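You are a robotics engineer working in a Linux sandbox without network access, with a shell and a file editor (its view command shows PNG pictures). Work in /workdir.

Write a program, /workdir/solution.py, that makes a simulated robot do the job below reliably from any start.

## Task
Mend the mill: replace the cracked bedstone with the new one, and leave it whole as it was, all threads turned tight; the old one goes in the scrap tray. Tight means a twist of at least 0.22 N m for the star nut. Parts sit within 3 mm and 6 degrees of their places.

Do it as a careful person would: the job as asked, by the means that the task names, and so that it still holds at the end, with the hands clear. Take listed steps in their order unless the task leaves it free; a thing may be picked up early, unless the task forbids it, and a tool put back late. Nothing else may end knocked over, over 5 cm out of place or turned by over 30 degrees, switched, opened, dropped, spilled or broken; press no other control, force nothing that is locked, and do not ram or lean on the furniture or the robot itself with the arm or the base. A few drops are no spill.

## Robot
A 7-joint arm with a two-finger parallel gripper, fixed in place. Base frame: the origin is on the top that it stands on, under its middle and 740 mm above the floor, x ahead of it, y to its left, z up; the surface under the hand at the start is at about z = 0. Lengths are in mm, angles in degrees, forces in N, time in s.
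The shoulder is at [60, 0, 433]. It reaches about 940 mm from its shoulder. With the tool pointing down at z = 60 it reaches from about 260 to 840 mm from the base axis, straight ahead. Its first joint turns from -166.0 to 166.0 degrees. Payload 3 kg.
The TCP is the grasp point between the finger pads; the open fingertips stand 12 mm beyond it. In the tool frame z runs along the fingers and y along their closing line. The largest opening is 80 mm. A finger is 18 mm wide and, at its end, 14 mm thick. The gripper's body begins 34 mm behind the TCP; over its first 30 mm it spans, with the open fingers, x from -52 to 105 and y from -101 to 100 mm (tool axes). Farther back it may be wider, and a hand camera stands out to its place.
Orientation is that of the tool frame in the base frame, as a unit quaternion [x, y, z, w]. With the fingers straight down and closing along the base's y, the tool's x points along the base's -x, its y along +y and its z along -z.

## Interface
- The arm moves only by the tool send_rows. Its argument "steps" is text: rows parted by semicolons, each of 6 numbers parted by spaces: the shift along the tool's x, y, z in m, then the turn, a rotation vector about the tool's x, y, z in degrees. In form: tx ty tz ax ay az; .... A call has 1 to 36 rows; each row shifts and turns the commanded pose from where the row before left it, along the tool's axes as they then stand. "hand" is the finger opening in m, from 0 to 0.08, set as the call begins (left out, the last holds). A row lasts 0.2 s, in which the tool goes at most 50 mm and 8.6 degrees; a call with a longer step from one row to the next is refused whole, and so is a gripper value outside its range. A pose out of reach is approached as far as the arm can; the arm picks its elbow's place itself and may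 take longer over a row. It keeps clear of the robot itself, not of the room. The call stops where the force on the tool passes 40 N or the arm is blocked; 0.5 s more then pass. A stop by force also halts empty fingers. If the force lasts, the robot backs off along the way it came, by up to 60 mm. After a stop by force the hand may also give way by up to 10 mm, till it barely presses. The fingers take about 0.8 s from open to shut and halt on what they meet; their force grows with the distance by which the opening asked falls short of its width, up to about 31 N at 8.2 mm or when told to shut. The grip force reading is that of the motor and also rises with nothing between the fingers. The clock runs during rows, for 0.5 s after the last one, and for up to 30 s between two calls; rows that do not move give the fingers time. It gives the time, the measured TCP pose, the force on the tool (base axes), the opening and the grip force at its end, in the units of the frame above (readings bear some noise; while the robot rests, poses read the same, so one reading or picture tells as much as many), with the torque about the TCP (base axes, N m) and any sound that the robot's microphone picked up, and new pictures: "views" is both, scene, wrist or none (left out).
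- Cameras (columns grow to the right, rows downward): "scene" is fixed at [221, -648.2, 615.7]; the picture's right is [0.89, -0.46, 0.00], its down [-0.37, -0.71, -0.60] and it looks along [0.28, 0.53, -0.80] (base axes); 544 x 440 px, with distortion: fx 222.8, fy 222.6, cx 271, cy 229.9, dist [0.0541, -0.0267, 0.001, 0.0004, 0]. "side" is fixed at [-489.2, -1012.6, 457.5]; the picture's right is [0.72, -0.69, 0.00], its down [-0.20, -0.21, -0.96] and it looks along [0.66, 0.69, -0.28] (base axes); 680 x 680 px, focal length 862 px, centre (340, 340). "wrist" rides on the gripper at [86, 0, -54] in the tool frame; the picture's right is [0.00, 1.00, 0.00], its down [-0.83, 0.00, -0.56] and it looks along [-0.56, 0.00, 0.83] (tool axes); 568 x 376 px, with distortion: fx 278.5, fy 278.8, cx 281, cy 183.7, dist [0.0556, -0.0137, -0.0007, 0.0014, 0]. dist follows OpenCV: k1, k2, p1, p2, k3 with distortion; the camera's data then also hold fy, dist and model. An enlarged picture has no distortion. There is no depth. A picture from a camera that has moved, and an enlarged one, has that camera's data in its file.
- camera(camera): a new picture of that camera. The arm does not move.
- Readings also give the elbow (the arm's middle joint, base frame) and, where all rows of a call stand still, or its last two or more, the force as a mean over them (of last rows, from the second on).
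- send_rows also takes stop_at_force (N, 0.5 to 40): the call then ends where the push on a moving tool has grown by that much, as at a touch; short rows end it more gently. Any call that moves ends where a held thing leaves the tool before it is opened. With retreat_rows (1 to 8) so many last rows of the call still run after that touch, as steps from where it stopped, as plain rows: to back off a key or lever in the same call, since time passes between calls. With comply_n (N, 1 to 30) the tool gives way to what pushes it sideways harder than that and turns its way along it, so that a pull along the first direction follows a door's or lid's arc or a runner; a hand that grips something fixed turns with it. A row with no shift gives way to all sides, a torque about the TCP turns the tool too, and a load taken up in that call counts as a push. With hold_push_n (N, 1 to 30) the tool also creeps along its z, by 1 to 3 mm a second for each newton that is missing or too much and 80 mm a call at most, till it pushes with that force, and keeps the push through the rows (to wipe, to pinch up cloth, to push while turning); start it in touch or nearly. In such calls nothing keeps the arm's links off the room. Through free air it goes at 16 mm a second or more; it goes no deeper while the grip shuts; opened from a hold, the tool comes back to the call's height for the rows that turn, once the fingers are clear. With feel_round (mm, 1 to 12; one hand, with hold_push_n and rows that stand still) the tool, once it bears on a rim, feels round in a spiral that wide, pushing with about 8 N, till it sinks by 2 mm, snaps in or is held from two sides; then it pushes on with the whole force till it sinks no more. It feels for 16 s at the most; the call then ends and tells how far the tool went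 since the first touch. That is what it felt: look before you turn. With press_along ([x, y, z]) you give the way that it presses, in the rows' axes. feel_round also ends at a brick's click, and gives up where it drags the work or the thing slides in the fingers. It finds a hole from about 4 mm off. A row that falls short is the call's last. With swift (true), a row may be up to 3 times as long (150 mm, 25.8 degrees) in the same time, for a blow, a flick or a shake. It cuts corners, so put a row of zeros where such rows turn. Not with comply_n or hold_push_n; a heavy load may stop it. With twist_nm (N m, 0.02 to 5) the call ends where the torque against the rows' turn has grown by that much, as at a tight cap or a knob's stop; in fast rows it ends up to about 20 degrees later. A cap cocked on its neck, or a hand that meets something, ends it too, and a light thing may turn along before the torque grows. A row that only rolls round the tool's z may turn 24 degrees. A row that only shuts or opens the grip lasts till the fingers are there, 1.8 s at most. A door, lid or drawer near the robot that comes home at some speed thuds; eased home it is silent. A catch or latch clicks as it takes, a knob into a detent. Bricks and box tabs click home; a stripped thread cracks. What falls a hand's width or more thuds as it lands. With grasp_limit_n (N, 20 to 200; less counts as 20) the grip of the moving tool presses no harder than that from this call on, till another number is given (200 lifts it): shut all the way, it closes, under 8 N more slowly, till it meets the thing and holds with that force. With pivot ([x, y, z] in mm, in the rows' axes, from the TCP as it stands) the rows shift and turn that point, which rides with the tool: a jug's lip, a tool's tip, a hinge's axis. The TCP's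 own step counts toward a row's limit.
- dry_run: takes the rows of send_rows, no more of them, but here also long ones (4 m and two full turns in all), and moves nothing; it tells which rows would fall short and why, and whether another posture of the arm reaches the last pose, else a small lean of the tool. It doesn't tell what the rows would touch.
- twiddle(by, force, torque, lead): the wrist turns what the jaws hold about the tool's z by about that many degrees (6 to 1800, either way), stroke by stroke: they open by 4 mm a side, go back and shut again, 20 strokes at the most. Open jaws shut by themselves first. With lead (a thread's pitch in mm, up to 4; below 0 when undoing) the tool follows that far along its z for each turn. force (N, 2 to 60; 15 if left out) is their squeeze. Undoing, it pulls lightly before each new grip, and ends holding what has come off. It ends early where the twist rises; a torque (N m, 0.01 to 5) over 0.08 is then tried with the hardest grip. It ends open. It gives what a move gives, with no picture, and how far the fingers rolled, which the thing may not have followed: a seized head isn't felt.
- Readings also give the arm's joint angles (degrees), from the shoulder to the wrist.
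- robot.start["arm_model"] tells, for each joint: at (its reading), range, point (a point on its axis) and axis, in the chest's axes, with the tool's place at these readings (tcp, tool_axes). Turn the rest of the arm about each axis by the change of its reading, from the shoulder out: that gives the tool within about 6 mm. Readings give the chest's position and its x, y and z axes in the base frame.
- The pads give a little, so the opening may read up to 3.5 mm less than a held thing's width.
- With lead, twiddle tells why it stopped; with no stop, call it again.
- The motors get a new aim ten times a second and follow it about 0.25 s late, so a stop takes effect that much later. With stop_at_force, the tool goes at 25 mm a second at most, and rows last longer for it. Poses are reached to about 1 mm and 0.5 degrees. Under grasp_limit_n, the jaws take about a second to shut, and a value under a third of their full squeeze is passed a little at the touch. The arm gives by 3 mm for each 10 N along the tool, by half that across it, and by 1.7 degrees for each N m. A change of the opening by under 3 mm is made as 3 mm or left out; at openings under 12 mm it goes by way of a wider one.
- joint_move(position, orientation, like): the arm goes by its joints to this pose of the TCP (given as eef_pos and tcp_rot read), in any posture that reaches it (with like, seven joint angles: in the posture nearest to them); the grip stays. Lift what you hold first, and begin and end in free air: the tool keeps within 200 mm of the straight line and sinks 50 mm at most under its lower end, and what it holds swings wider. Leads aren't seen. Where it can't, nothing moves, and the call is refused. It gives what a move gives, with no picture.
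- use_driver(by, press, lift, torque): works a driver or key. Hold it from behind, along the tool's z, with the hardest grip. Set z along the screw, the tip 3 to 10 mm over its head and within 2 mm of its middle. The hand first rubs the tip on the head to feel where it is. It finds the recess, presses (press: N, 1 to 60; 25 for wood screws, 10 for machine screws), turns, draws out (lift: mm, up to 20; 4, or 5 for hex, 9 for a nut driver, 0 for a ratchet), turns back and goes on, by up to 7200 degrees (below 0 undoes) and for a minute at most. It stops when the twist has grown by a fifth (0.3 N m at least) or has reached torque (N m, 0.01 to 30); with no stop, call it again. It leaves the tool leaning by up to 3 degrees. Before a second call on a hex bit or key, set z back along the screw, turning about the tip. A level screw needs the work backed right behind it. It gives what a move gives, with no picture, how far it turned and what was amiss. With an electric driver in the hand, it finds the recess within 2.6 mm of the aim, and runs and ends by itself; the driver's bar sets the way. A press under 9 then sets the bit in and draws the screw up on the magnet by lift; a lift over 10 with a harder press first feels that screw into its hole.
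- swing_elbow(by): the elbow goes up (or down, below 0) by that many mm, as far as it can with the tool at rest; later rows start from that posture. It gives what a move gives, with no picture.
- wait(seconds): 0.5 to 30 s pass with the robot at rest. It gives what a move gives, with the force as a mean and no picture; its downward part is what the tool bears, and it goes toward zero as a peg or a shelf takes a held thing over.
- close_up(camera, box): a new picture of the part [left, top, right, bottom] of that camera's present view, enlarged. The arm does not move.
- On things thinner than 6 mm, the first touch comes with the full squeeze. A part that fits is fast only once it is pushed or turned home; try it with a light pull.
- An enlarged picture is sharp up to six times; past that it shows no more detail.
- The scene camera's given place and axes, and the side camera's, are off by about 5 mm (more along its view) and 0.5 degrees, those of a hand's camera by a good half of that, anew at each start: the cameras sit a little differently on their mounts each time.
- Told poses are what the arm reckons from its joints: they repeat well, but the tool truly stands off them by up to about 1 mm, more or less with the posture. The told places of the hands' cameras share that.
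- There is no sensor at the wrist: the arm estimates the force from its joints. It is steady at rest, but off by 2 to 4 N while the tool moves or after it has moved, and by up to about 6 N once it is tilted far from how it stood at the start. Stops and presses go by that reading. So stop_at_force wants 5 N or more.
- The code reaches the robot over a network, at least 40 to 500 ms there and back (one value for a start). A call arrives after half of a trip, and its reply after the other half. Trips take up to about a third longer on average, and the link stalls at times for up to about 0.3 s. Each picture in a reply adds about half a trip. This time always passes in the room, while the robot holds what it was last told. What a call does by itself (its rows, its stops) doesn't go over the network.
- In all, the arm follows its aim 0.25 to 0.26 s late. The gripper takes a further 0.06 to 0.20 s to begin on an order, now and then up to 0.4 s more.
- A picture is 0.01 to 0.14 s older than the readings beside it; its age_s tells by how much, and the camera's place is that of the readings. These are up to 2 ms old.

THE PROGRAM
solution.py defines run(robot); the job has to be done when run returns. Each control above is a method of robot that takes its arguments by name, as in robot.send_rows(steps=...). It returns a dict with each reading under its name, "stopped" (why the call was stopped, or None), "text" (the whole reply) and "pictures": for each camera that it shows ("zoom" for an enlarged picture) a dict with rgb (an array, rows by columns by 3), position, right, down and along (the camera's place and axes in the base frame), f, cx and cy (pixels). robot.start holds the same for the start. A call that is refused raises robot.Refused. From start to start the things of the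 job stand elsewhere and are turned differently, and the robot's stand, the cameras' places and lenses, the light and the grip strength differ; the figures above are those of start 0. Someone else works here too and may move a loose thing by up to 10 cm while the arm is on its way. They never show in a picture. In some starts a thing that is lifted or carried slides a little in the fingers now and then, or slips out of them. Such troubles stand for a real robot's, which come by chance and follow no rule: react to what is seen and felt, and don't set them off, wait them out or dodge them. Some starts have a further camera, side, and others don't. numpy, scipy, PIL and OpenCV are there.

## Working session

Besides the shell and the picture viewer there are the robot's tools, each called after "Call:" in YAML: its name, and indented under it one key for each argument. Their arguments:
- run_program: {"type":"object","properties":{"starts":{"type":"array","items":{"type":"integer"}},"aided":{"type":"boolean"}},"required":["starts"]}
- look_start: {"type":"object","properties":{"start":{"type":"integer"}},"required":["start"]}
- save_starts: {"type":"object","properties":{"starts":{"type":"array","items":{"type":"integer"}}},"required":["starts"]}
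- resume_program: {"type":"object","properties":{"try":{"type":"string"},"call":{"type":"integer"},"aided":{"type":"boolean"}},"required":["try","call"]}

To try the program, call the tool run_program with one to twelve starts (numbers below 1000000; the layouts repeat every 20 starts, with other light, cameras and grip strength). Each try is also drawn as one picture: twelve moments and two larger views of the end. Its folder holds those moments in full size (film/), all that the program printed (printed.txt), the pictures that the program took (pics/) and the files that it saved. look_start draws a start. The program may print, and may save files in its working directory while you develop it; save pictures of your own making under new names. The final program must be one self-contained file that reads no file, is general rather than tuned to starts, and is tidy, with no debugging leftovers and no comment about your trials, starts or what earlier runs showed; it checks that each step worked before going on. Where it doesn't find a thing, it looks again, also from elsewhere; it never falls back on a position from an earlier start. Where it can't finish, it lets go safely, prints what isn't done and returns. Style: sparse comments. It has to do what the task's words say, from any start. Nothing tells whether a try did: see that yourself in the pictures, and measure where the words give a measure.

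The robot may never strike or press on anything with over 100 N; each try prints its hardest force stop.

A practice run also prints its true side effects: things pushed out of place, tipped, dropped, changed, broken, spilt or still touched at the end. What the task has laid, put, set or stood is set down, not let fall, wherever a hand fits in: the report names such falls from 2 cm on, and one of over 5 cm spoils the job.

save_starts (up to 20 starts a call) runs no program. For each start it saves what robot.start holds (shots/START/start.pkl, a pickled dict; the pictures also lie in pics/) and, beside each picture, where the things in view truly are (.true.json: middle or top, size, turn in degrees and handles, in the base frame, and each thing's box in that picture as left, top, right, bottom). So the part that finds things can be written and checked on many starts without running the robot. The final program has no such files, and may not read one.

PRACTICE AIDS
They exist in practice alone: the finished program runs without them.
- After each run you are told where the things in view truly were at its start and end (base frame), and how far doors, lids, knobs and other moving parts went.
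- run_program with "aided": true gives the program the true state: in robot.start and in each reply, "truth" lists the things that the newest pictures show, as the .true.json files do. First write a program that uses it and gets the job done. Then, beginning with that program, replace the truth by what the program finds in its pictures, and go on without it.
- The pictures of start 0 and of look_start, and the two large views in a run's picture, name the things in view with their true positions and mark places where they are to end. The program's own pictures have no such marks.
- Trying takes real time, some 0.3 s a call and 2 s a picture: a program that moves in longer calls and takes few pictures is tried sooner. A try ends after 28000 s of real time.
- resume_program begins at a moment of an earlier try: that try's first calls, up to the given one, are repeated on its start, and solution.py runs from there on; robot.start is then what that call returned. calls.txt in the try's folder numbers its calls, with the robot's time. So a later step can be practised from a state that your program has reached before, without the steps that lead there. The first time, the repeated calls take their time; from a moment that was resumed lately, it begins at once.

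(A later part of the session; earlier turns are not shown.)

View /workdir/my/sheet_scene0.png

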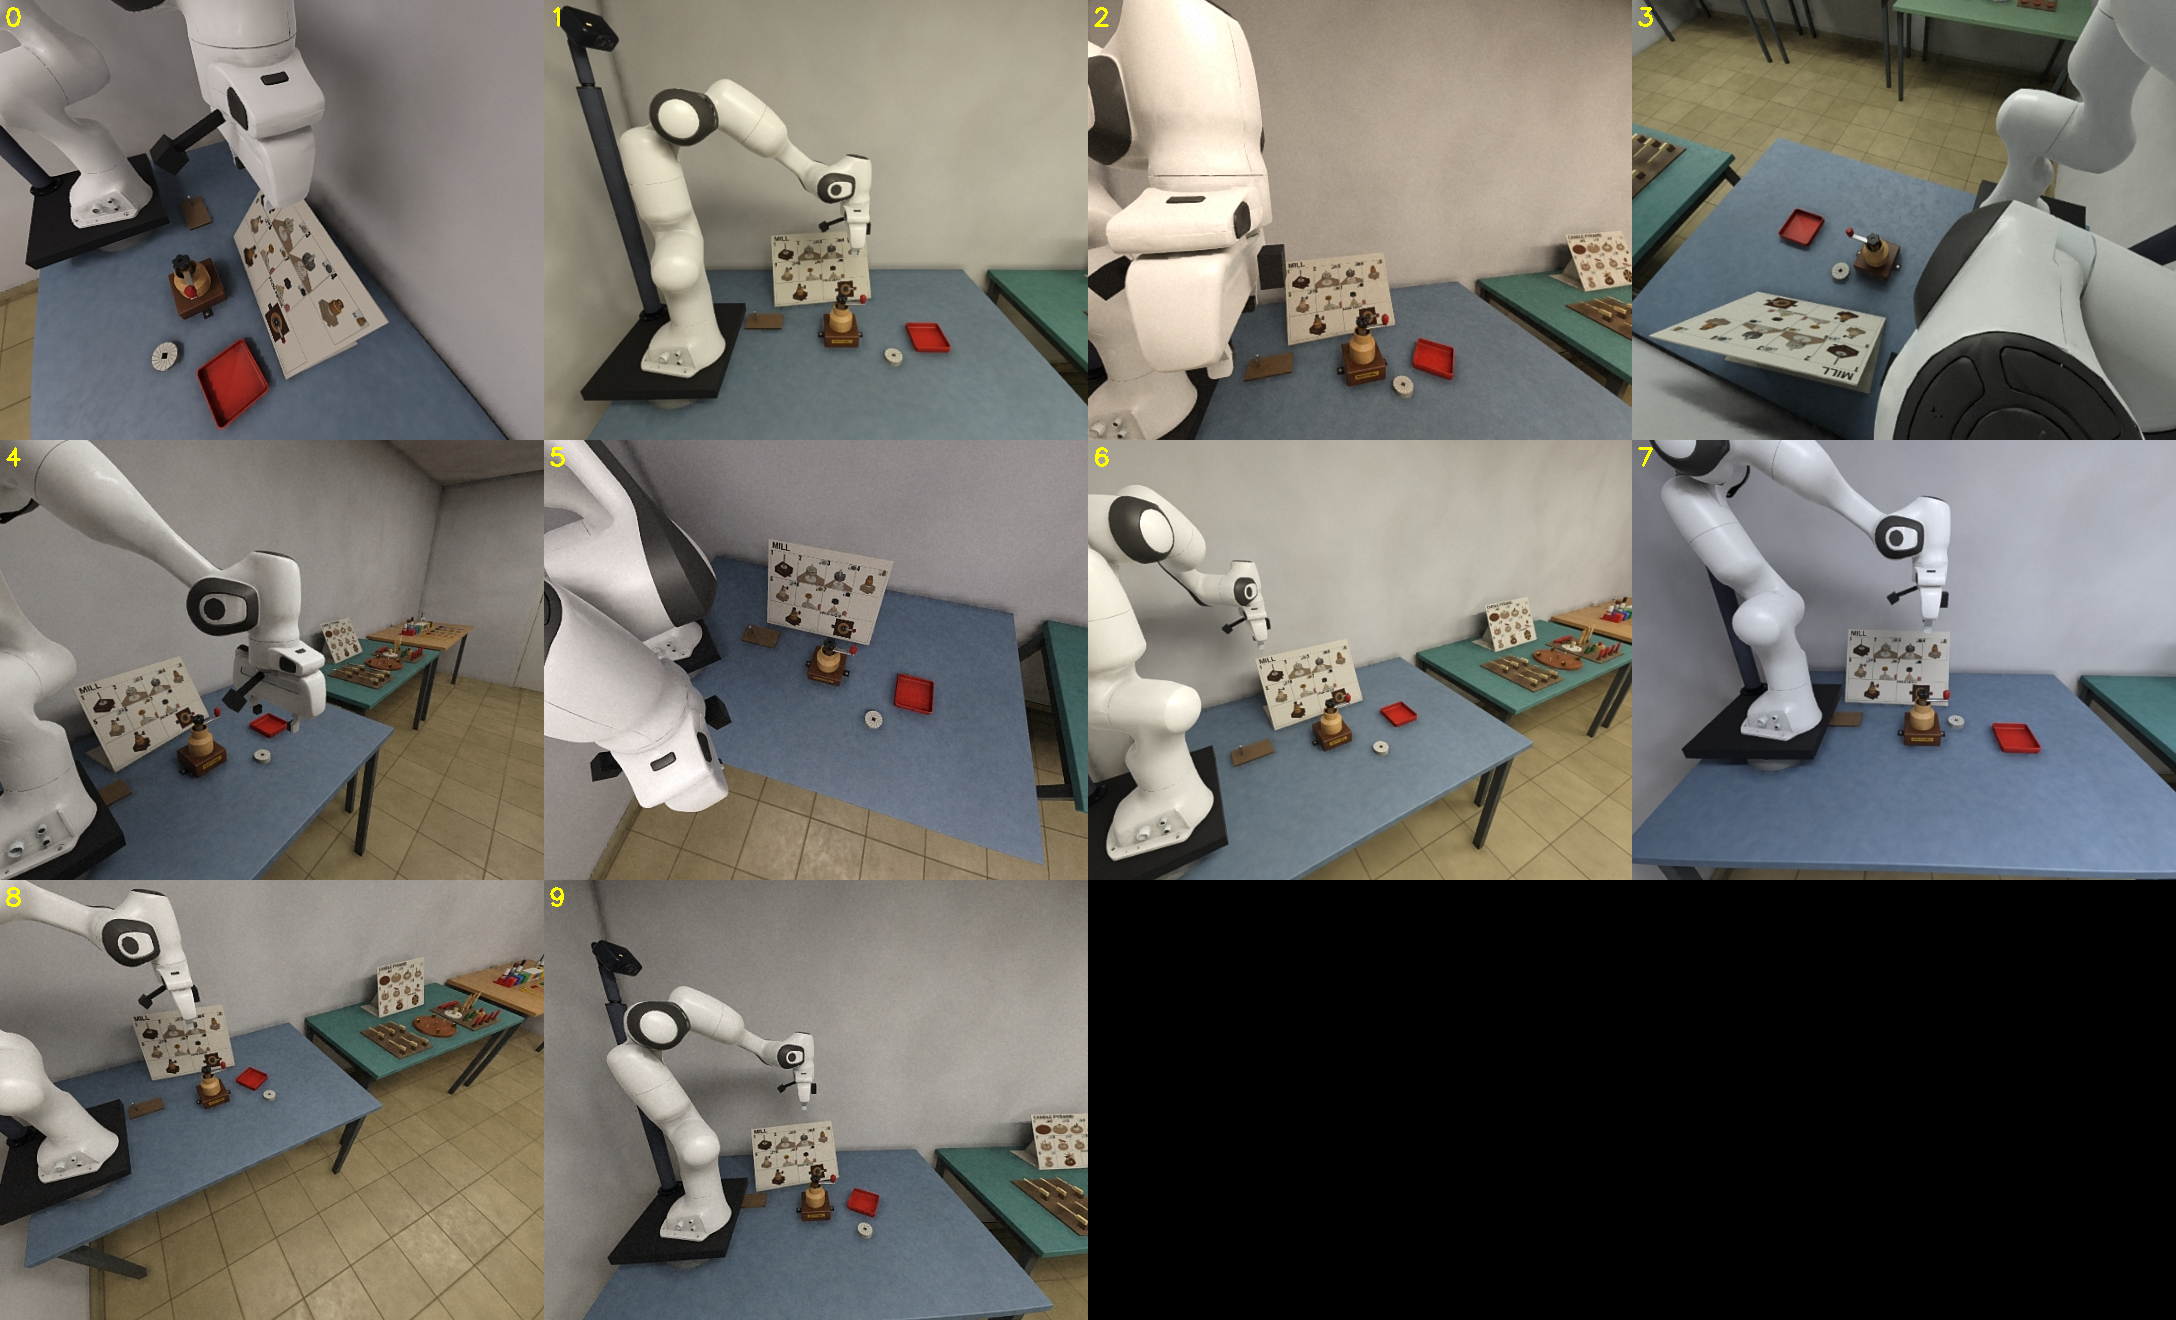

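View /workdir/my/sheet_scene1.png

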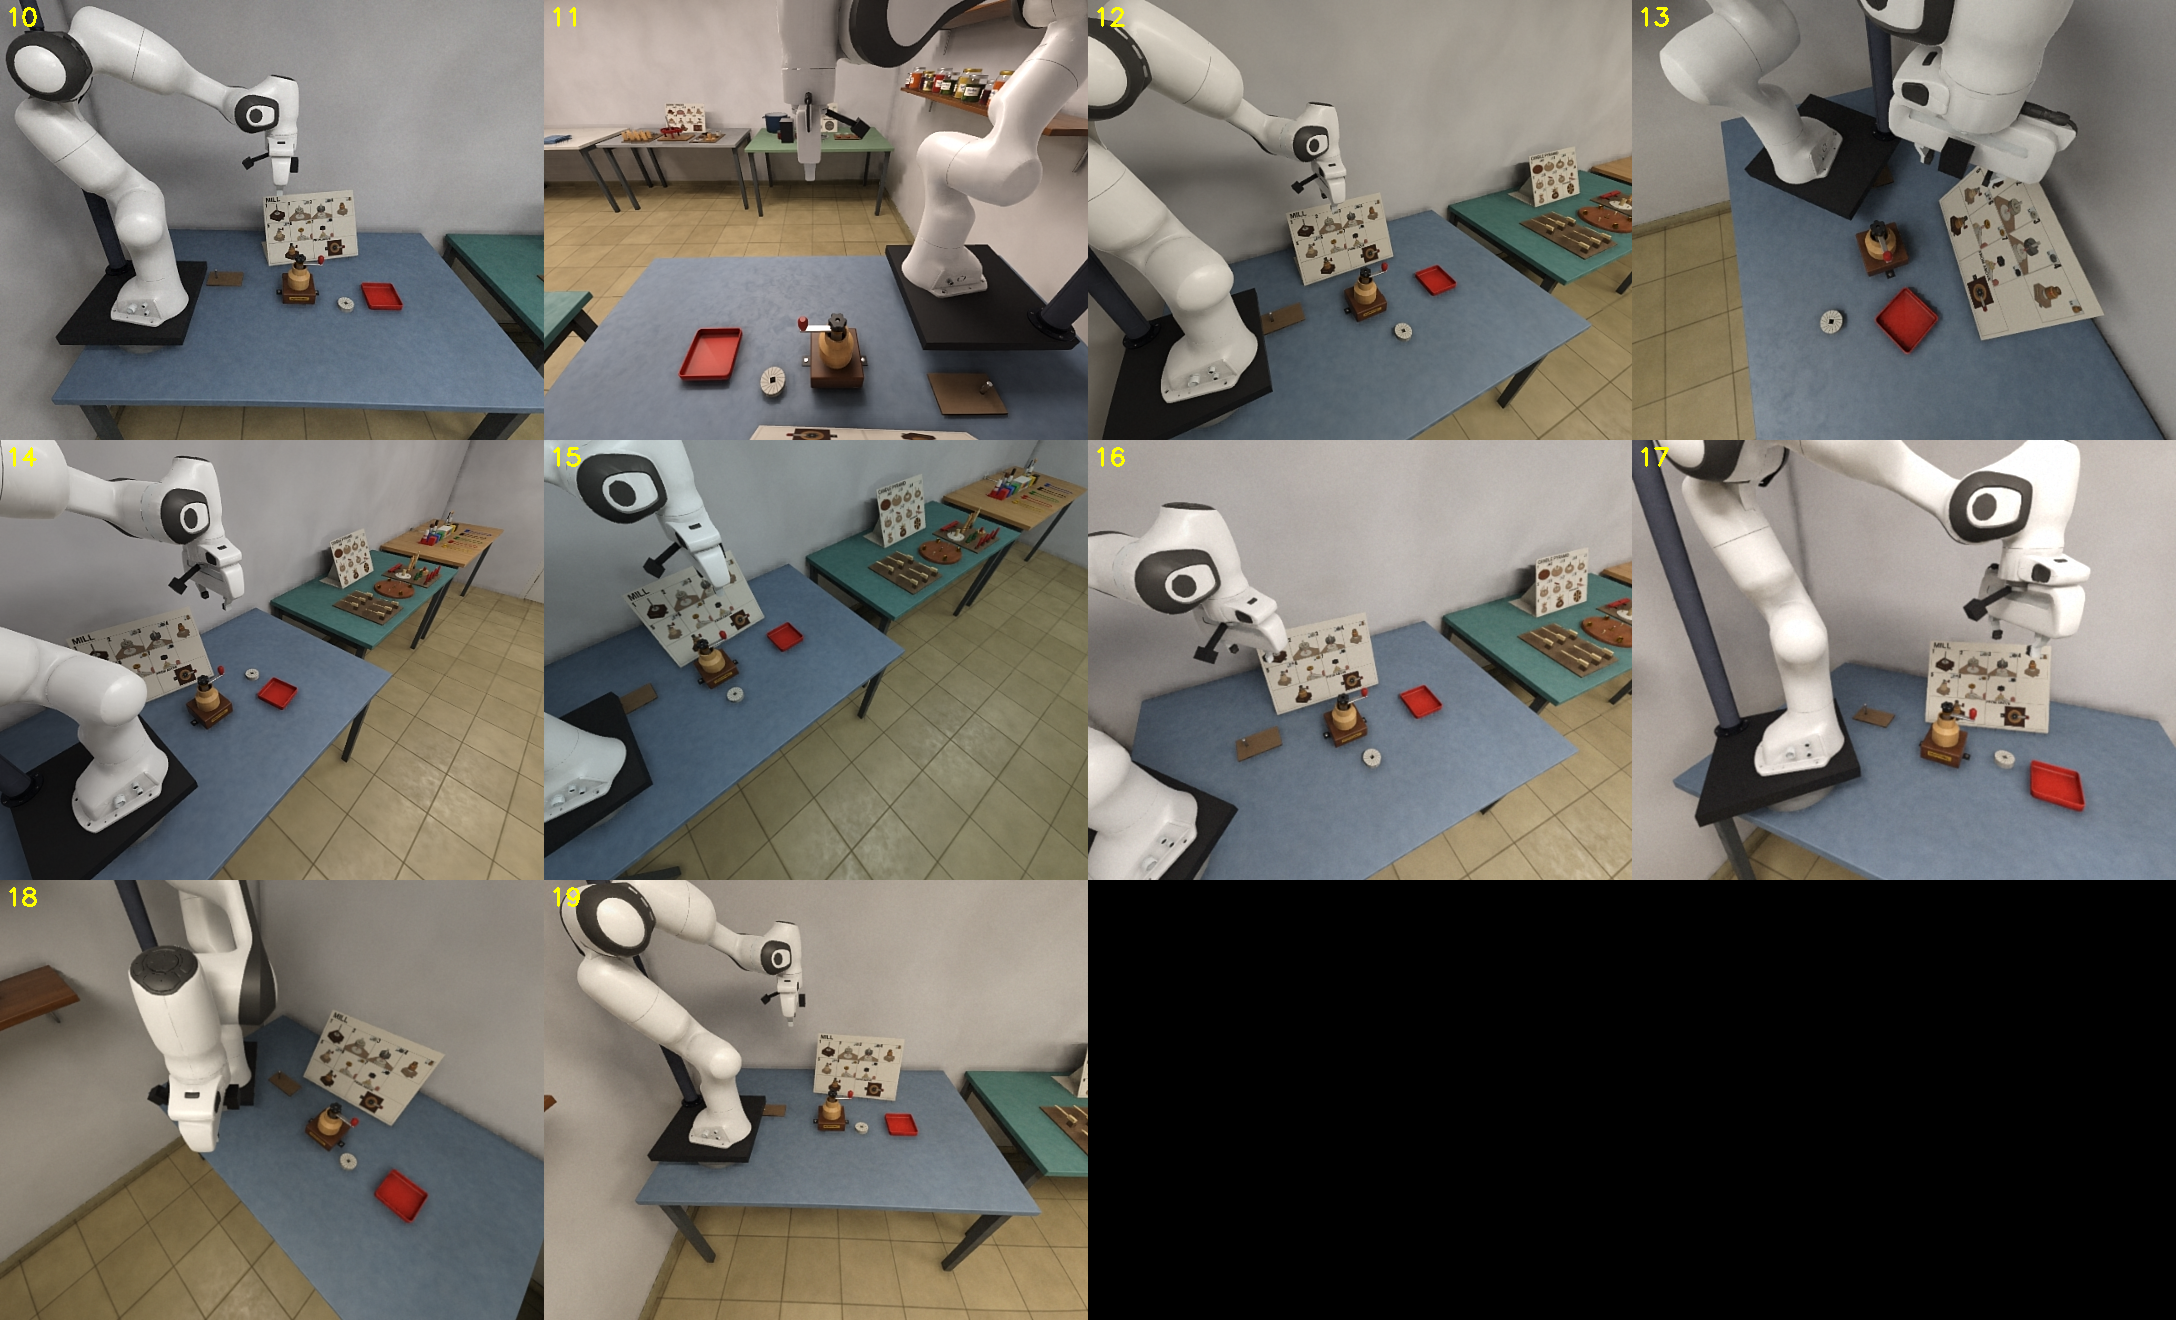

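View /workdir/my/sheet_side0.png

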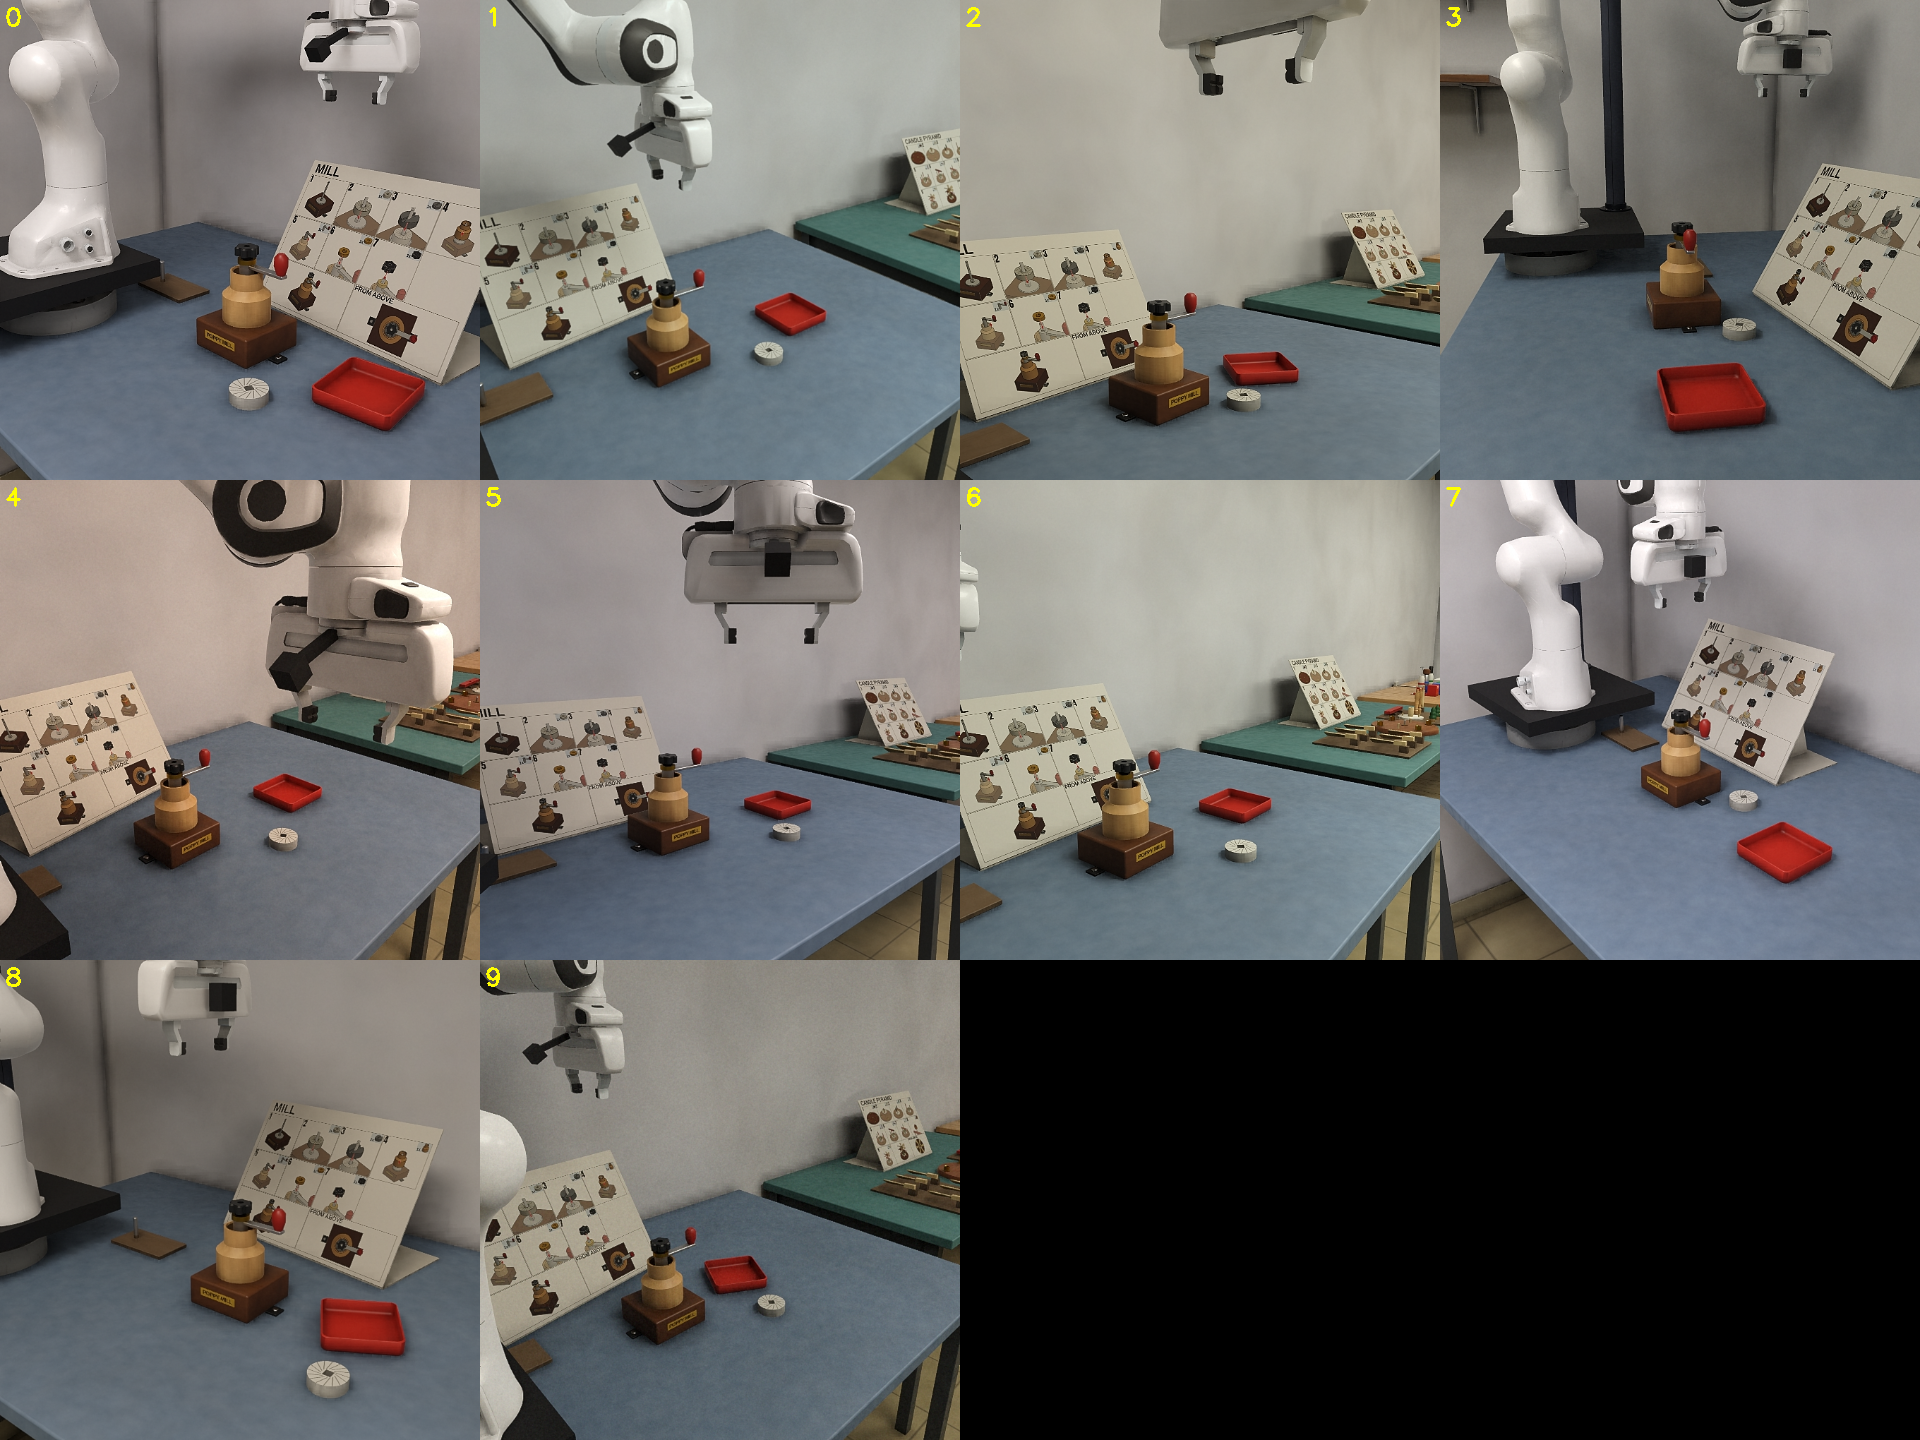

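```bash
cd /workdir; cat > my/lib0.py <<'E'
import numpy as np, cv2, pickle
from scipy.spatial.transform import Rotation as Rot

def down(yaw, lean=0.0):
    """fingers down; at yaw 0 the tool's x points along -x (camera on the -x side, looking toward +x)"""
    return Rot.from_euler('z', yaw, degrees=True) * Rot.from_quat([0, 1, 0, 0]) * Rot.from_euler('y', lean, degrees=True)

class Arm:
    def __init__(s, robot):
        s.r = robot; s.last = robot.start; s.n = 0
    def take(s, rep):
        if 'eef_pos' in rep: s.last = rep
        return rep
    @property
    def p(s): return np.array(s.last['eef_pos'], float)
    @property
    def R(s): return Rot.from_quat(s.last['tcp_rot'])
    def rows(s, p, R, step=40, turn=8):
        p0, R0 = s.p, s.R
        rv = (R0.inv() * R).as_rotvec(degrees=True)
        d = np.array(p, float) - p0
        n = max(1, int(np.ceil(max(np.linalg.norm(d) / step, np.linalg.norm(rv) / turn))))
        out = []
        for i in range(n):
            Ri = R0 * Rot.from_rotvec(rv * i / n, degrees=True)
            t = Ri.inv().apply(d / n) / 1000
            out.append(' '.join(f'{v:.6f}' for v in (*t, *(rv / n))))
        return out
    def go(s, p, R=None, step=40, turn=8, still=0, **kw):
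        R = s.R if R is None else R
        rows = s.rows(p, R, step, turn) + ['0 0 0 0 0 0'] * still
        while rows:
            rep = s.take(s.r.send_rows(steps='; '.join(rows[:36]), **kw)); rows = rows[36:]
            if rep['stopped']: break
        print('go', np.round(p, 1), '->', rep['eef_pos'], rep['wrist_force'], rep['wrist_torque'], rep['finger_gap'], rep['stopped'])
        return rep
    def hand(s, w, **kw):
        rep = s.take(s.r.send_rows(steps='0 0 0 0 0 0', hand=w / 1000, **kw))
        print('hand', w, rep['finger_gap'], rep['finger_force'], rep['wrist_force'], rep['wrist_torque'], rep['stopped'])
        return rep
    def zoom(s, cam, P, half):
        pic = s.r.camera(camera=cam)['pictures'][cam]
        u, v = proj(pic, P)
        return s.r.close_up(camera=cam, box=[int(u - half), int(v - half), int(u + half), int(v + half)])

def proj(pic, P):
    d = np.array(P, float) - pic['position']
    z = d @ pic['along']
    return pic['cx'] + pic['f'] * (d @ pic['right']) / z, pic['cy'] + pic['f'] * (d @ pic['down']) / z

def truth(rep):
    return {t['name']: t for t in rep.get('truth', [])}
E
cat > my/e1.py <<'E'
def run(robot):
    a = Arm(robot)
    print(robot.start['truth'])
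    print([m for m in dir(robot) if not m.startswith('_')])
    M = np.array([500, 58, 0.])
    a.go([500, 130, 400], down(90))
    a.go([527, 200, 330], down(90, -20), views='wrist')
    for box in ([60,20,290,200],[280,20,510,200],[60,150,290,330],[280,150,510,330]):
        r = robot.close_up(camera='wrist', box=box)
        print(r['text'], {k:(v if k!='rgb' else v.shape) for k,v in r['pictures']['zoom'].items()})
    a.go([500, 58, 330], down(90))
    a.go([500, 58, 230], down(90), views='wrist')
    a.zoom('wrist', M + [0, 0, 150], 70)
    a.zoom('side', M + [20, 0, 130], 70)
    a.go([668, -103, 300], down(90))
    a.go([563, -103, 60], down(90))
    a.zoom('wrist', [563, -103, 9], 70)
    a.go([563, -103, 300], down(90))
    a.go([300, 128, 300], down(0))
    a.go([300, 128, 150], down(0))
    a.zoom('side', [210, 128, 27], 70)
E
cat my/lib0.py my/e1.py > solution.py
```

```text
(no output)
```

Call:
run_program:
  starts: [12]
  aided: true

```text
start 12: the program ran to its end; ended at 25 s after 21 calls; force stops 0; side effects: none; picture: runs/003_start12/film.png
truly, at the start (base frame, mm): new bedstone middle [563.0, -103.0, 9.0], turned -100.0 degrees; runner stone middle [500.0, 58.0, 81.0], turned 0.0 degrees; mill hopper middle [500.0, 58.0, 92.0], turned 0.0 degrees; mill crank middle [537.0, 58.0, 132.0], turned 0.0 degrees; brass collar middle [500.0, 58.0, 150.0], turned 0.0 degrees; star nut middle [500.0, 58.0, 164.0], turned 0.0 degrees; scrap tray top [810.0, 38.0, 4.0], turned 0.0 degrees; leaflet middle [527.0, 339.0, 133.0], turned 0.0 degrees; peg board middle [210.0, 128.0, 27.0], turned 0.0 degrees
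truly, at the end (base frame, mm): new bedstone middle [563.0, -103.0, 9.0], turned -100.0 degrees; mill hopper middle [500.0, 58.0, 92.0], turned 0.0 degrees; mill crank middle [537.0, 58.0, 132.0], turned 0.0 degrees; brass collar middle [500.0, 58.0, 150.0], turned 0.0 degrees; star nut middle [500.0, 58.0, 164.0], turned 0.0 degrees; scrap tray top [810.0, 38.0, 4.0], turned 0.0 degrees; peg board middle [210.0, 128.0, 27.0], turned 0.0 degrees; leaflet middle [527.0, 339.0, 133.0], turned 0.0 degrees
centre': [500.0, 58.0, 164.0], 'size': [40.0, 36.0, 20.0], 'yaw': 0.0, 'tilt': 0, 'foot_top_z': [154.0, 174.0]}, {'name': 'scrap tray', 'top': [810.0, 38.0, 4.0], 'size': [114.0, 114.0], 'yaw': 0.0}, {'name': 'leaflet', 'centre': [527.0, 339.0, 133.0], 'size': [420.0, 193.0, 265.0], 'yaw': 0.0, 'tilt': 0, 'foot_top_z': [0.0, 265.0]}, {'name': 'peg board', 'centre': [210.0, 128.0, 27.0], 'size': [140.0, 80.0, 53.0], 'yaw': 0.0, 'tilt': 0, 'foot_top_z': [0.0, 53.0]}]
['Refused', 'start']
go [500 130 400] -> [500.1, 129.7, 399.8] [0.0, 1.9, 0.9] [-0.16, 0.04, -0.21] 80.2 None
go [527 200 330] -> [527.5, 199.4, 330.1] [0.8, 1.0, 1.6] [-0.13, 0.17, -0.09] 80.2 None
2.13 times; it has an f, cx and cy of its own {'position': array([526. ,  99.4, 352.8]), 'right': array([-1.    ,  0.0011, -0.0059]), 'down': array([-0.0041,  0.5879,  0.809 ]), 'along': array([ 0.0044,  0.809 , -0.5879]), 'f': 592.8, 'cx': 503.7, 'cy': 341.7, 'age_s': 0.045, 'rgb': (377, 568, 3)}
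2.13 times; it has an f, cx and cy of its own {'position': array([526. ,  99.4, 352.8]), 'right': array([-1.    ,  0.0011, -0.0059]), 'down': array([-0.0041,  0.5879,  0.8089]), 'along': array([ 0.0043,  0.8089, -0.5879]), 'f': 592.8, 'cx': 49.1, 'cy': 341.7, 'age_s': 0.04, 'rgb': (377, 568, 3)}
2.12 times; it has an f, cx and cy of its own {'position': array([526. ,  99.4, 352.8]), 'right': array([-1.    ,  0.001 , -0.0058]), 'down': array([-0.0041,  0.5879,  0.8089]), 'along': array([ 0.0042,  0.8089, -0.5879]), 'f': 589.4, 'cx': 502.4, 'cy': 71.1, 'age_s': 0.035, 'rgb': (377, 568, 3)}
2.12 times; it has an f, cx and cy of its own {'position': array([526. ,  99.4, 352.8]), 'right': array([-1.    ,  0.001 , -0.0058]), 'down': array([-0.0041,  0.588 ,  0.8089]), 'along': array([ 0.0042,  0.8089, -0.588 ]), 'f': 589.4, 'cx': 50.6, 'cy': 71.1, 'age_s': 0.031, 'rgb': (377, 568, 3)}
go [500  58 330] -> [498.6, 57.9, 329.6] [0.4, 1.0, -1.5] [-0.01, 0.14, -0.09] 80.2 None
go [500  58 230] -> [499.8, 58.1, 229.6] [-0.7, 1.1, 2.5] [-0.06, -0.03, -0.07] 80.2 None
go [ 668 -103  300] -> [668.0, -103.8, 300.9] [2.2, 0.5, 0.3] [-0.04, 0.3, -0.23] 80.2 None
go [ 563 -103   60] -> [562.7, -103.6, 59.7] [-0.7, 2.8, 0.7] [-0.19, 0.06, 0.02] 80.2 None
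go [ 563 -103  300] -> [564.6, -102.4, 300.0] [-0.2, 0.7, 0.2] [-0.03, -0.06, -0.06] 80.2 None
go [300 128 300] -> [299.5, 128.6, 300.8] [-0.5, 1.0, -2.1] [-0.14, -0.06, -0.32] 80.2 None
go [300 128 150] -> [299.7, 128.6, 263.8] [0.3, 0.5, -0.3] [-0.14, 0.01, -0.01] 80.2 None
```

```bash
cd /workdir; ls runs/003_start12 runs/003_start12/pics; cat runs/003_start12/calls.txt | cut -c1-200; cat > my/tile.py <<'E'
import sys,cv2,numpy as np
out=sys.argv[1]; n=int(sys.argv[2]); fs=sys.argv[3:]
ims=[cv2.imread(f) for f in fs]
h=max(i.shape[0] for i in ims); w=max(i.shape[1] for i in ims)
P=[]
for f,i in zip(fs,ims):
    c=np.zeros((h,w,3),np.uint8); c[:i.shape[0],:i.shape[1]]=i
    cv2.putText(c,f.split('/')[-1][:-4],(3,14),0,.5,(0,255,255),1); P.append(c)
while len(P)%n: P.append(P[0]*0)
cv2.imwrite(out,np.vstack([np.hstack(P[k:k+n]) for k in range(0,len(P),n)]))
E
python3 my/tile.py my/t.png 3 runs/003_start12/pics/*zoom*.png
```

```text
runs/003_start12:
calls.txt
film
film.png
pics
printed.txt
solution.py

runs/003_start12/pics:
000_scene.json
000_scene.png
000_side.json
000_side.png
000_wrist.json
000_wrist.png
002_wrist.json
002_wrist.png
003_zoom.json
003_zoom.png
004_zoom.json
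004_zoom.png
006_zoom.json
006_zoom.png
007_zoom.json
007_zoom.png
009_wrist.json
009_wrist.png
010_wrist.json
010_wrist.png
011_zoom.json
011_zoom.png
012_side.json
012_side.png
014_zoom.json
014_zoom.png
017_wrist.json
017_wrist.png
019_zoom.json
019_zoom.png
024_side.json
024_side.png
025_zoom.json
025_zoom.png
1 3.1 s send_rows
2 4.5 s send_rows
3 5.0 s close_up
4 5.4 s close_up
5 5.8 s close_up
6 6.2 s close_up
7 8.0 s send_rows
8 9.3 s send_rows
9 9.8 s camera
10 10.2 s close_up
11 10.6 s camera
12 11.0 s close_up
13 13.4 s send_rows
14 15.6 s send_rows
15 15.8 s camera
16 16.3 s close_up
17 18.7 s send_rows
18 22.5 s send_rows
19 23.7 s send_rows
20 24.0 s camera
21 24.4 s close_up
```

View /workdir/my/t.png

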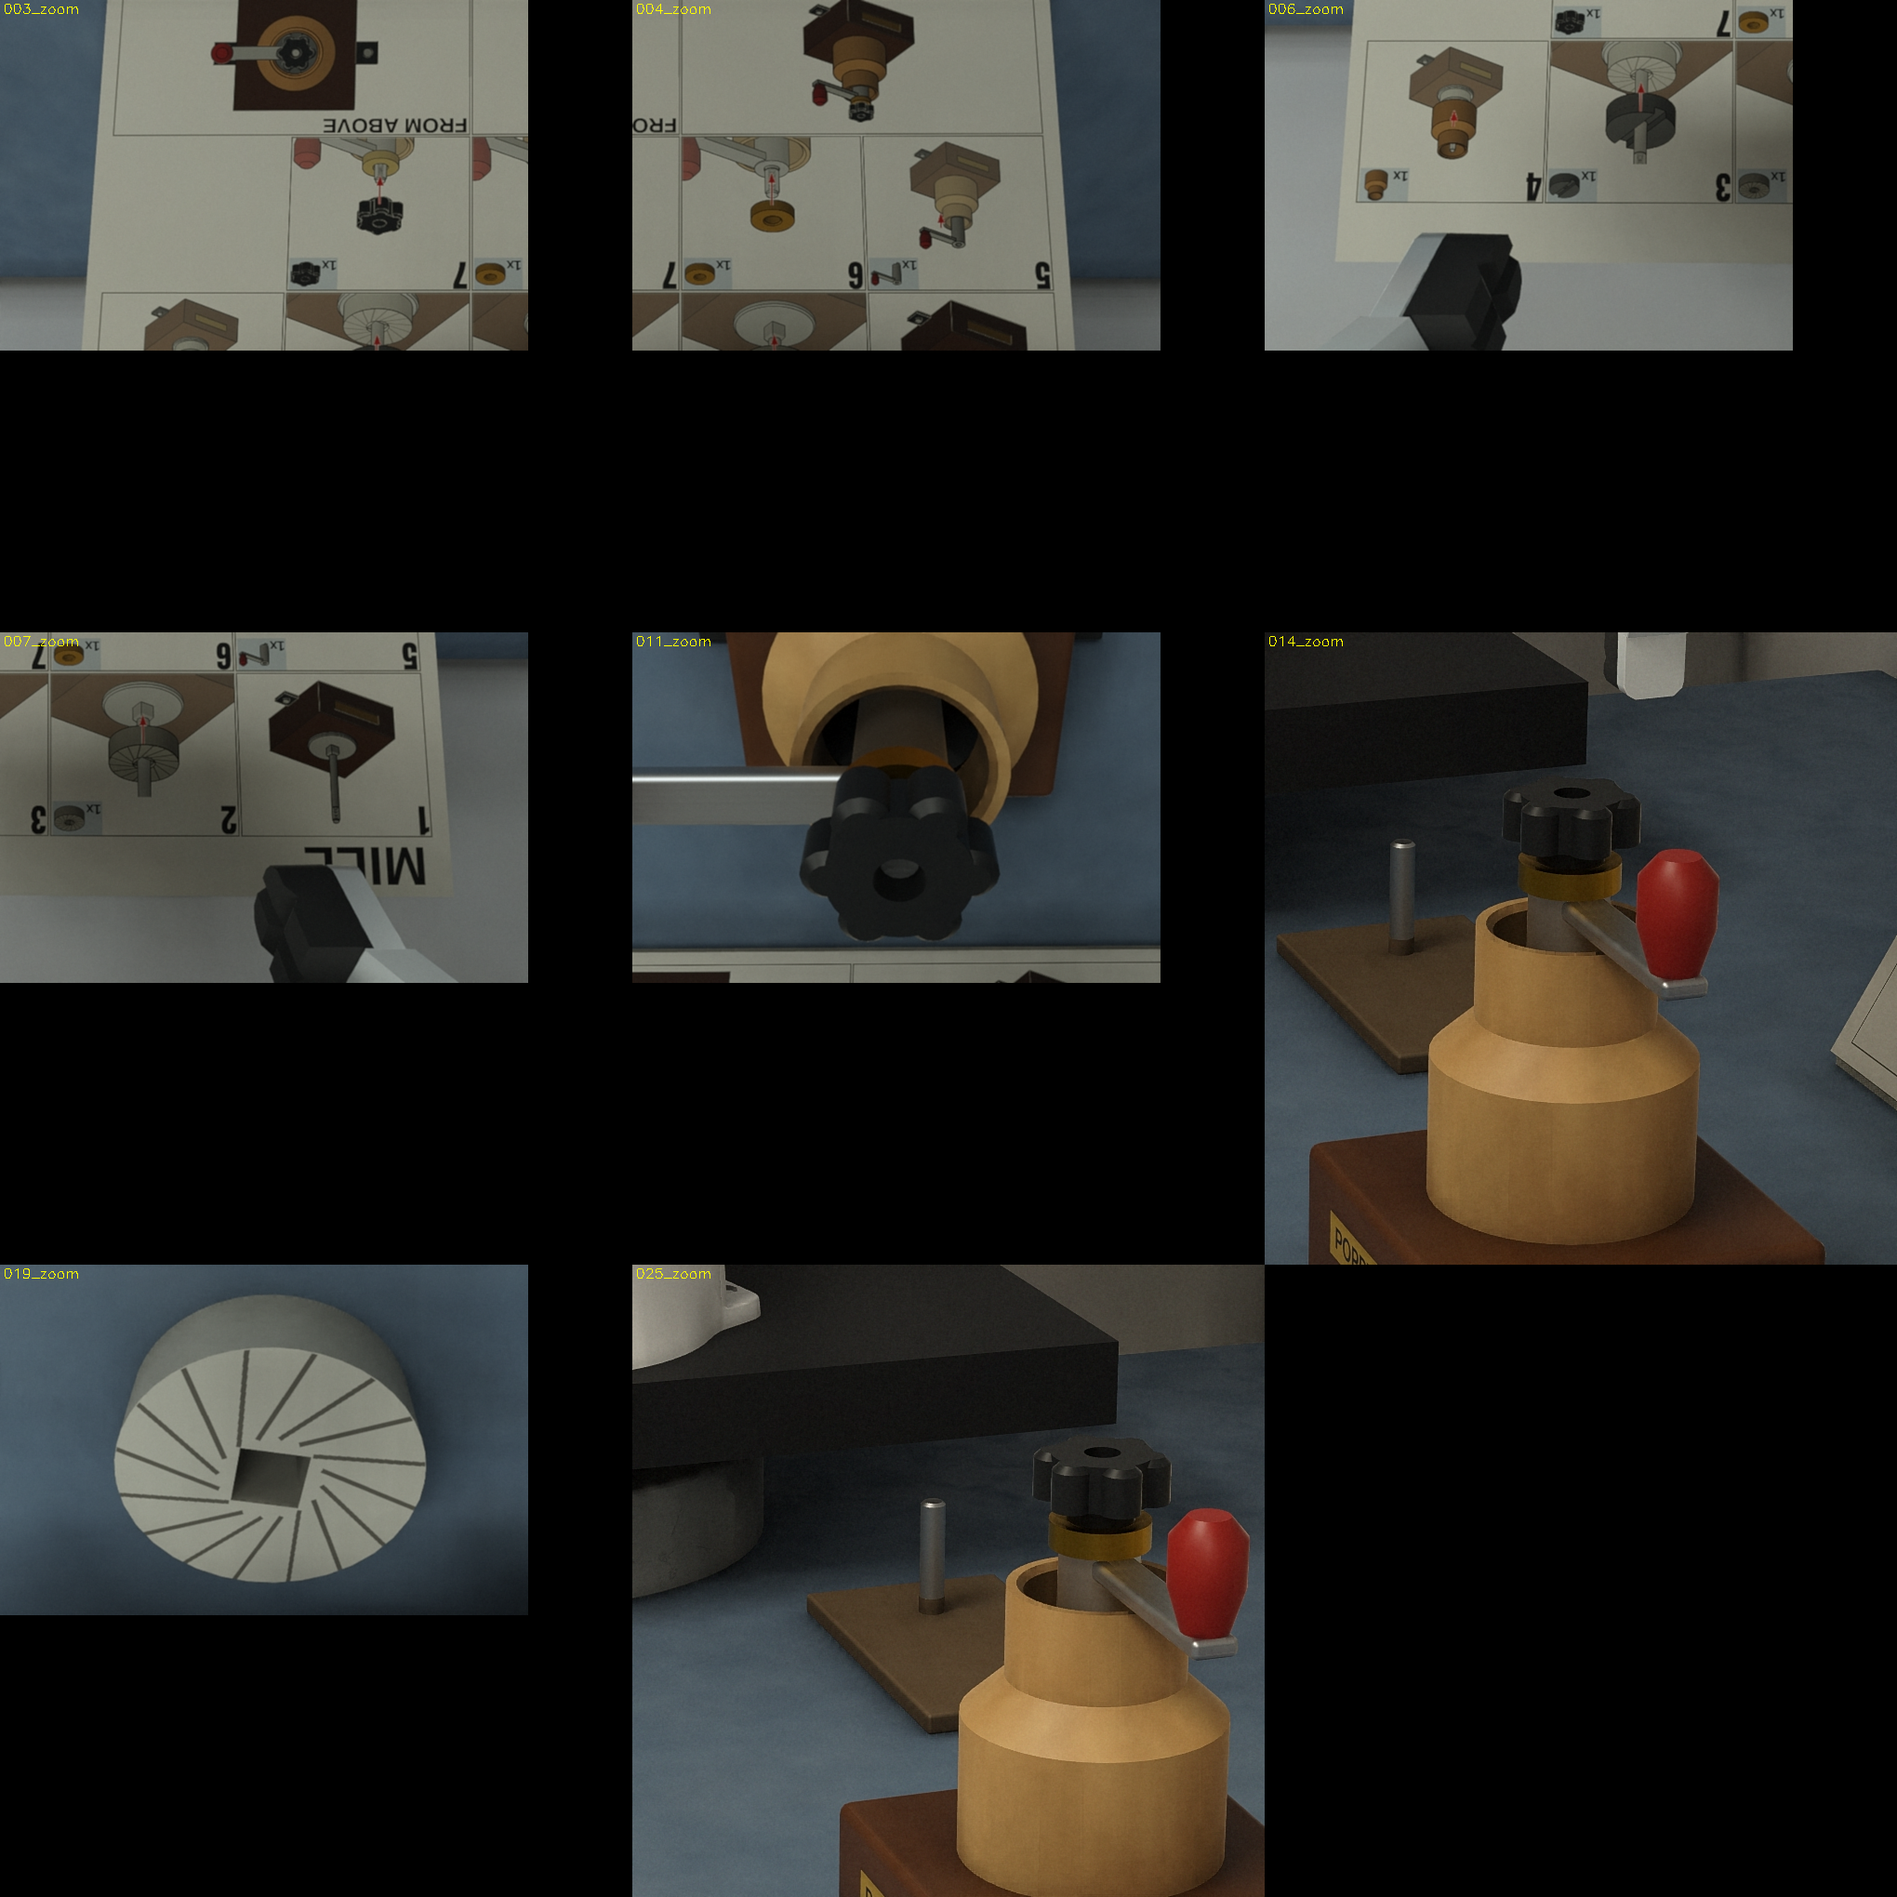

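```bash
cd /workdir; cat > my/e2.py <<'E'
def tr(robot, cam='side'):
    r = robot.camera(camera=cam)
    for t in r['truth']:
        if t['name'] not in ('leaflet', 'scrap tray', 'peg board'):
            print('   ', t['name'], t.get('centre'), t['yaw'], t.get('tilt'), t.get('foot_top_z'))
    return r
def run(robot):
    a = Arm(robot)
    M = np.array([500, 58, 0.])
    a.go([500, 58, 330], down(0))
    a.go([500, 58, 200], down(0), hand=0.06)
    a.go([500, 58, 168], down(0))
    r = a.hand(0, views='wrist')
    print(r['text'])
    a.zoom('side', M + [0, 0, 160], 50)
    for i in range(6):
        r = a.take(robot.twiddle(by=-360, force=20, lead=-2))
        print(r['text'])
        tr(robot)
        if r['finger_force'] > 5: break
    a.zoom('side', M + [0, 0, 160], 50)
E
cat my/lib0.py my/e2.py > solution.py
```

```text
(no output)
```

Call:
run_program:
  starts: [12]
  aided: true

```text
start 12: the program ran to its end; ended at 208 s after 20 calls; force stops 0; side effects: none; picture: runs/004_start12/film.png
truly, at the start (base frame, mm): new bedstone middle [563.0, -103.0, 9.0], turned -100.0 degrees; runner stone middle [500.0, 58.0, 81.0], turned 0.0 degrees; mill hopper middle [500.0, 58.0, 92.0], turned 0.0 degrees; mill crank middle [537.0, 58.0, 132.0], turned 0.0 degrees; brass collar middle [500.0, 58.0, 150.0], turned 0.0 degrees; star nut middle [500.0, 58.0, 164.0], turned 0.0 degrees; scrap tray top [810.0, 38.0, 4.0], turned 0.0 degrees; leaflet middle [527.0, 339.0, 133.0], turned 0.0 degrees; peg board middle [210.0, 128.0, 27.0], turned 0.0 degrees
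truly, at the end (base frame, mm): new bedstone middle [563.0, -103.0, 9.0], turned -100.0 degrees; runner stone middle [500.0, 58.0, 82.0], turned 0.0 degrees; mill hopper middle [500.0, 58.0, 92.0], turned 0.0 degrees; mill crank middle [537.0, 58.0, 132.0], turned 0.0 degrees; brass collar middle [500.0, 58.0, 151.0], turned 0.0 degrees; star nut middle [500.0, 58.0, 173.0], turned 2.0 degrees; scrap tray top [810.0, 38.0, 4.0], turned 0.0 degrees; leaflet middle [527.0, 339.0, 133.0], turned 0.0 degrees; peg board middle [210.0, 128.0, 27.0], turned 0.0 degrees; scrap tray middle [810.0, 38.0, 13.0], turned 0.0 degrees
  mill crank [537.0, 58.0, 132.0] 0.0 0 [85.0, 179.0]
    brass collar [500.0, 58.0, 151.0] 0.0 0 [147.0, 155.0]
    star nut [500.0, 58.0, 169.0] 1.0 0 [159.0, 179.0]
clock: 137.4
eef_pos: [499.9, 58.5, 173.2]
tcp_rot: [1.0, 0.015, -0.005, 0.011]
wrist_force: [0.7, 0.6, -1.7]
mean force: [0.67, 0.57, -1.59]
wrist_torque: [-0.05, 0.02, -0.14]
finger_gap: 54.7
finger_force: 0.0
joint angles: [-33.1, 18.5, 35.7, 145.5, -31.9, 23.0, -150.6]
elbow: [224.1, -49.1, 711.1]
chest position: [0.1, -0.0, 433.0]
chest axes: [[1.0, 0.0, 0.0], [0.0, 1.0, 0.0], [0.0, 0.0, 1.0]]
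fingers rolled: -360.0
strokes: 3
    new bedstone [563.0, -103.0, 9.0] -100.0 0 [0.0, 18.0]
    runner stone [500.0, 58.0, 82.0] 0.0 0 [73.0, 91.0]
    mill hopper [500.0, 58.0, 92.0] 0.0 0 [50.0, 134.0]
    mill crank [537.0, 58.0, 132.0] 0.0 0 [85.0, 179.0]
    brass collar [500.0, 58.0, 151.0] 0.0 0 [147.0, 155.0]
    star nut [500.0, 58.0, 170.0] 2.0 0 [160.0, 180.0]
clock: 172.7
eef_pos: [500.5, 58.4, 174.4]
tcp_rot: [1.0, 0.018, -0.003, 0.011]
wrist_force: [1.3, 2.2, -1.0]
mean force: [1.23, 2.24, -0.99]
wrist_torque: [-0.02, 0.16, -0.03]
finger_gap: 54.7
finger_force: 0.1
joint angles: [-35.0, 18.8, 37.4, 145.5, -33.6, 23.2, -149.7]
elbow: [222.9, -53.0, 711.0]
chest position: [0.1, -0.0, 433.0]
chest axes: [[1.0, 0.0, 0.0], [0.0, 1.0, 0.0], [0.0, 0.0, 1.0]]
fingers rolled: -360.0
strokes: 3
    new bedstone [563.0, -103.0, 9.0] -100.0 0 [0.0, 18.0]
    runner stone [500.0, 58.0, 82.0] 0.0 0 [73.0, 91.0]
    mill hopper [500.0, 58.0, 92.0] 0.0 0 [50.0, 134.0]
    mill crank [537.0, 58.0, 132.0] 0.0 0 [85.0, 179.0]
    brass collar [500.0, 58.0, 151.0] 0.0 0 [147.0, 155.0]
    star nut [500.0, 58.0, 172.0] 2.0 0 [162.0, 182.0]
clock: 206.7
eef_pos: [499.8, 58.2, 175.3]
tcp_rot: [1.0, 0.021, 0.002, 0.013]
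wrist_force: [-0.2, 2.4, -0.1]
mean force: [-0.21, 2.39, -0.05]
wrist_torque: [-0.14, 0.02, -0.08]
finger_gap: 55.1
finger_force: 0.0
joint angles: [-33.8, 18.1, 36.3, 146.0, -33.3, 22.4, -150.1]
elbow: [220.9, -49.0, 712.9]
chest position: [0.1, -0.0, 433.0]
chest axes: [[1.0, 0.0, 0.0], [0.0, 1.0, 0.0], [0.0, 0.0, 1.0]]
fingers rolled: -360.0
strokes: 3
    new bedstone [563.0, -103.0, 9.0] -100.0 0 [0.0, 18.0]
    runner stone [500.0, 58.0, 82.0] 0.0 0 [73.0, 91.0]
    mill hopper [500.0, 58.0, 92.0] 0.0 0 [50.0, 134.0]
    mill crank [537.0, 58.0, 132.0] 0.0 0 [85.0, 179.0]
    brass collar [500.0, 58.0, 151.0] 0.0 0 [147.0, 155.0]
    star nut [500.0, 58.0, 173.0] 2.0 0 [163.0, 183.0]
```

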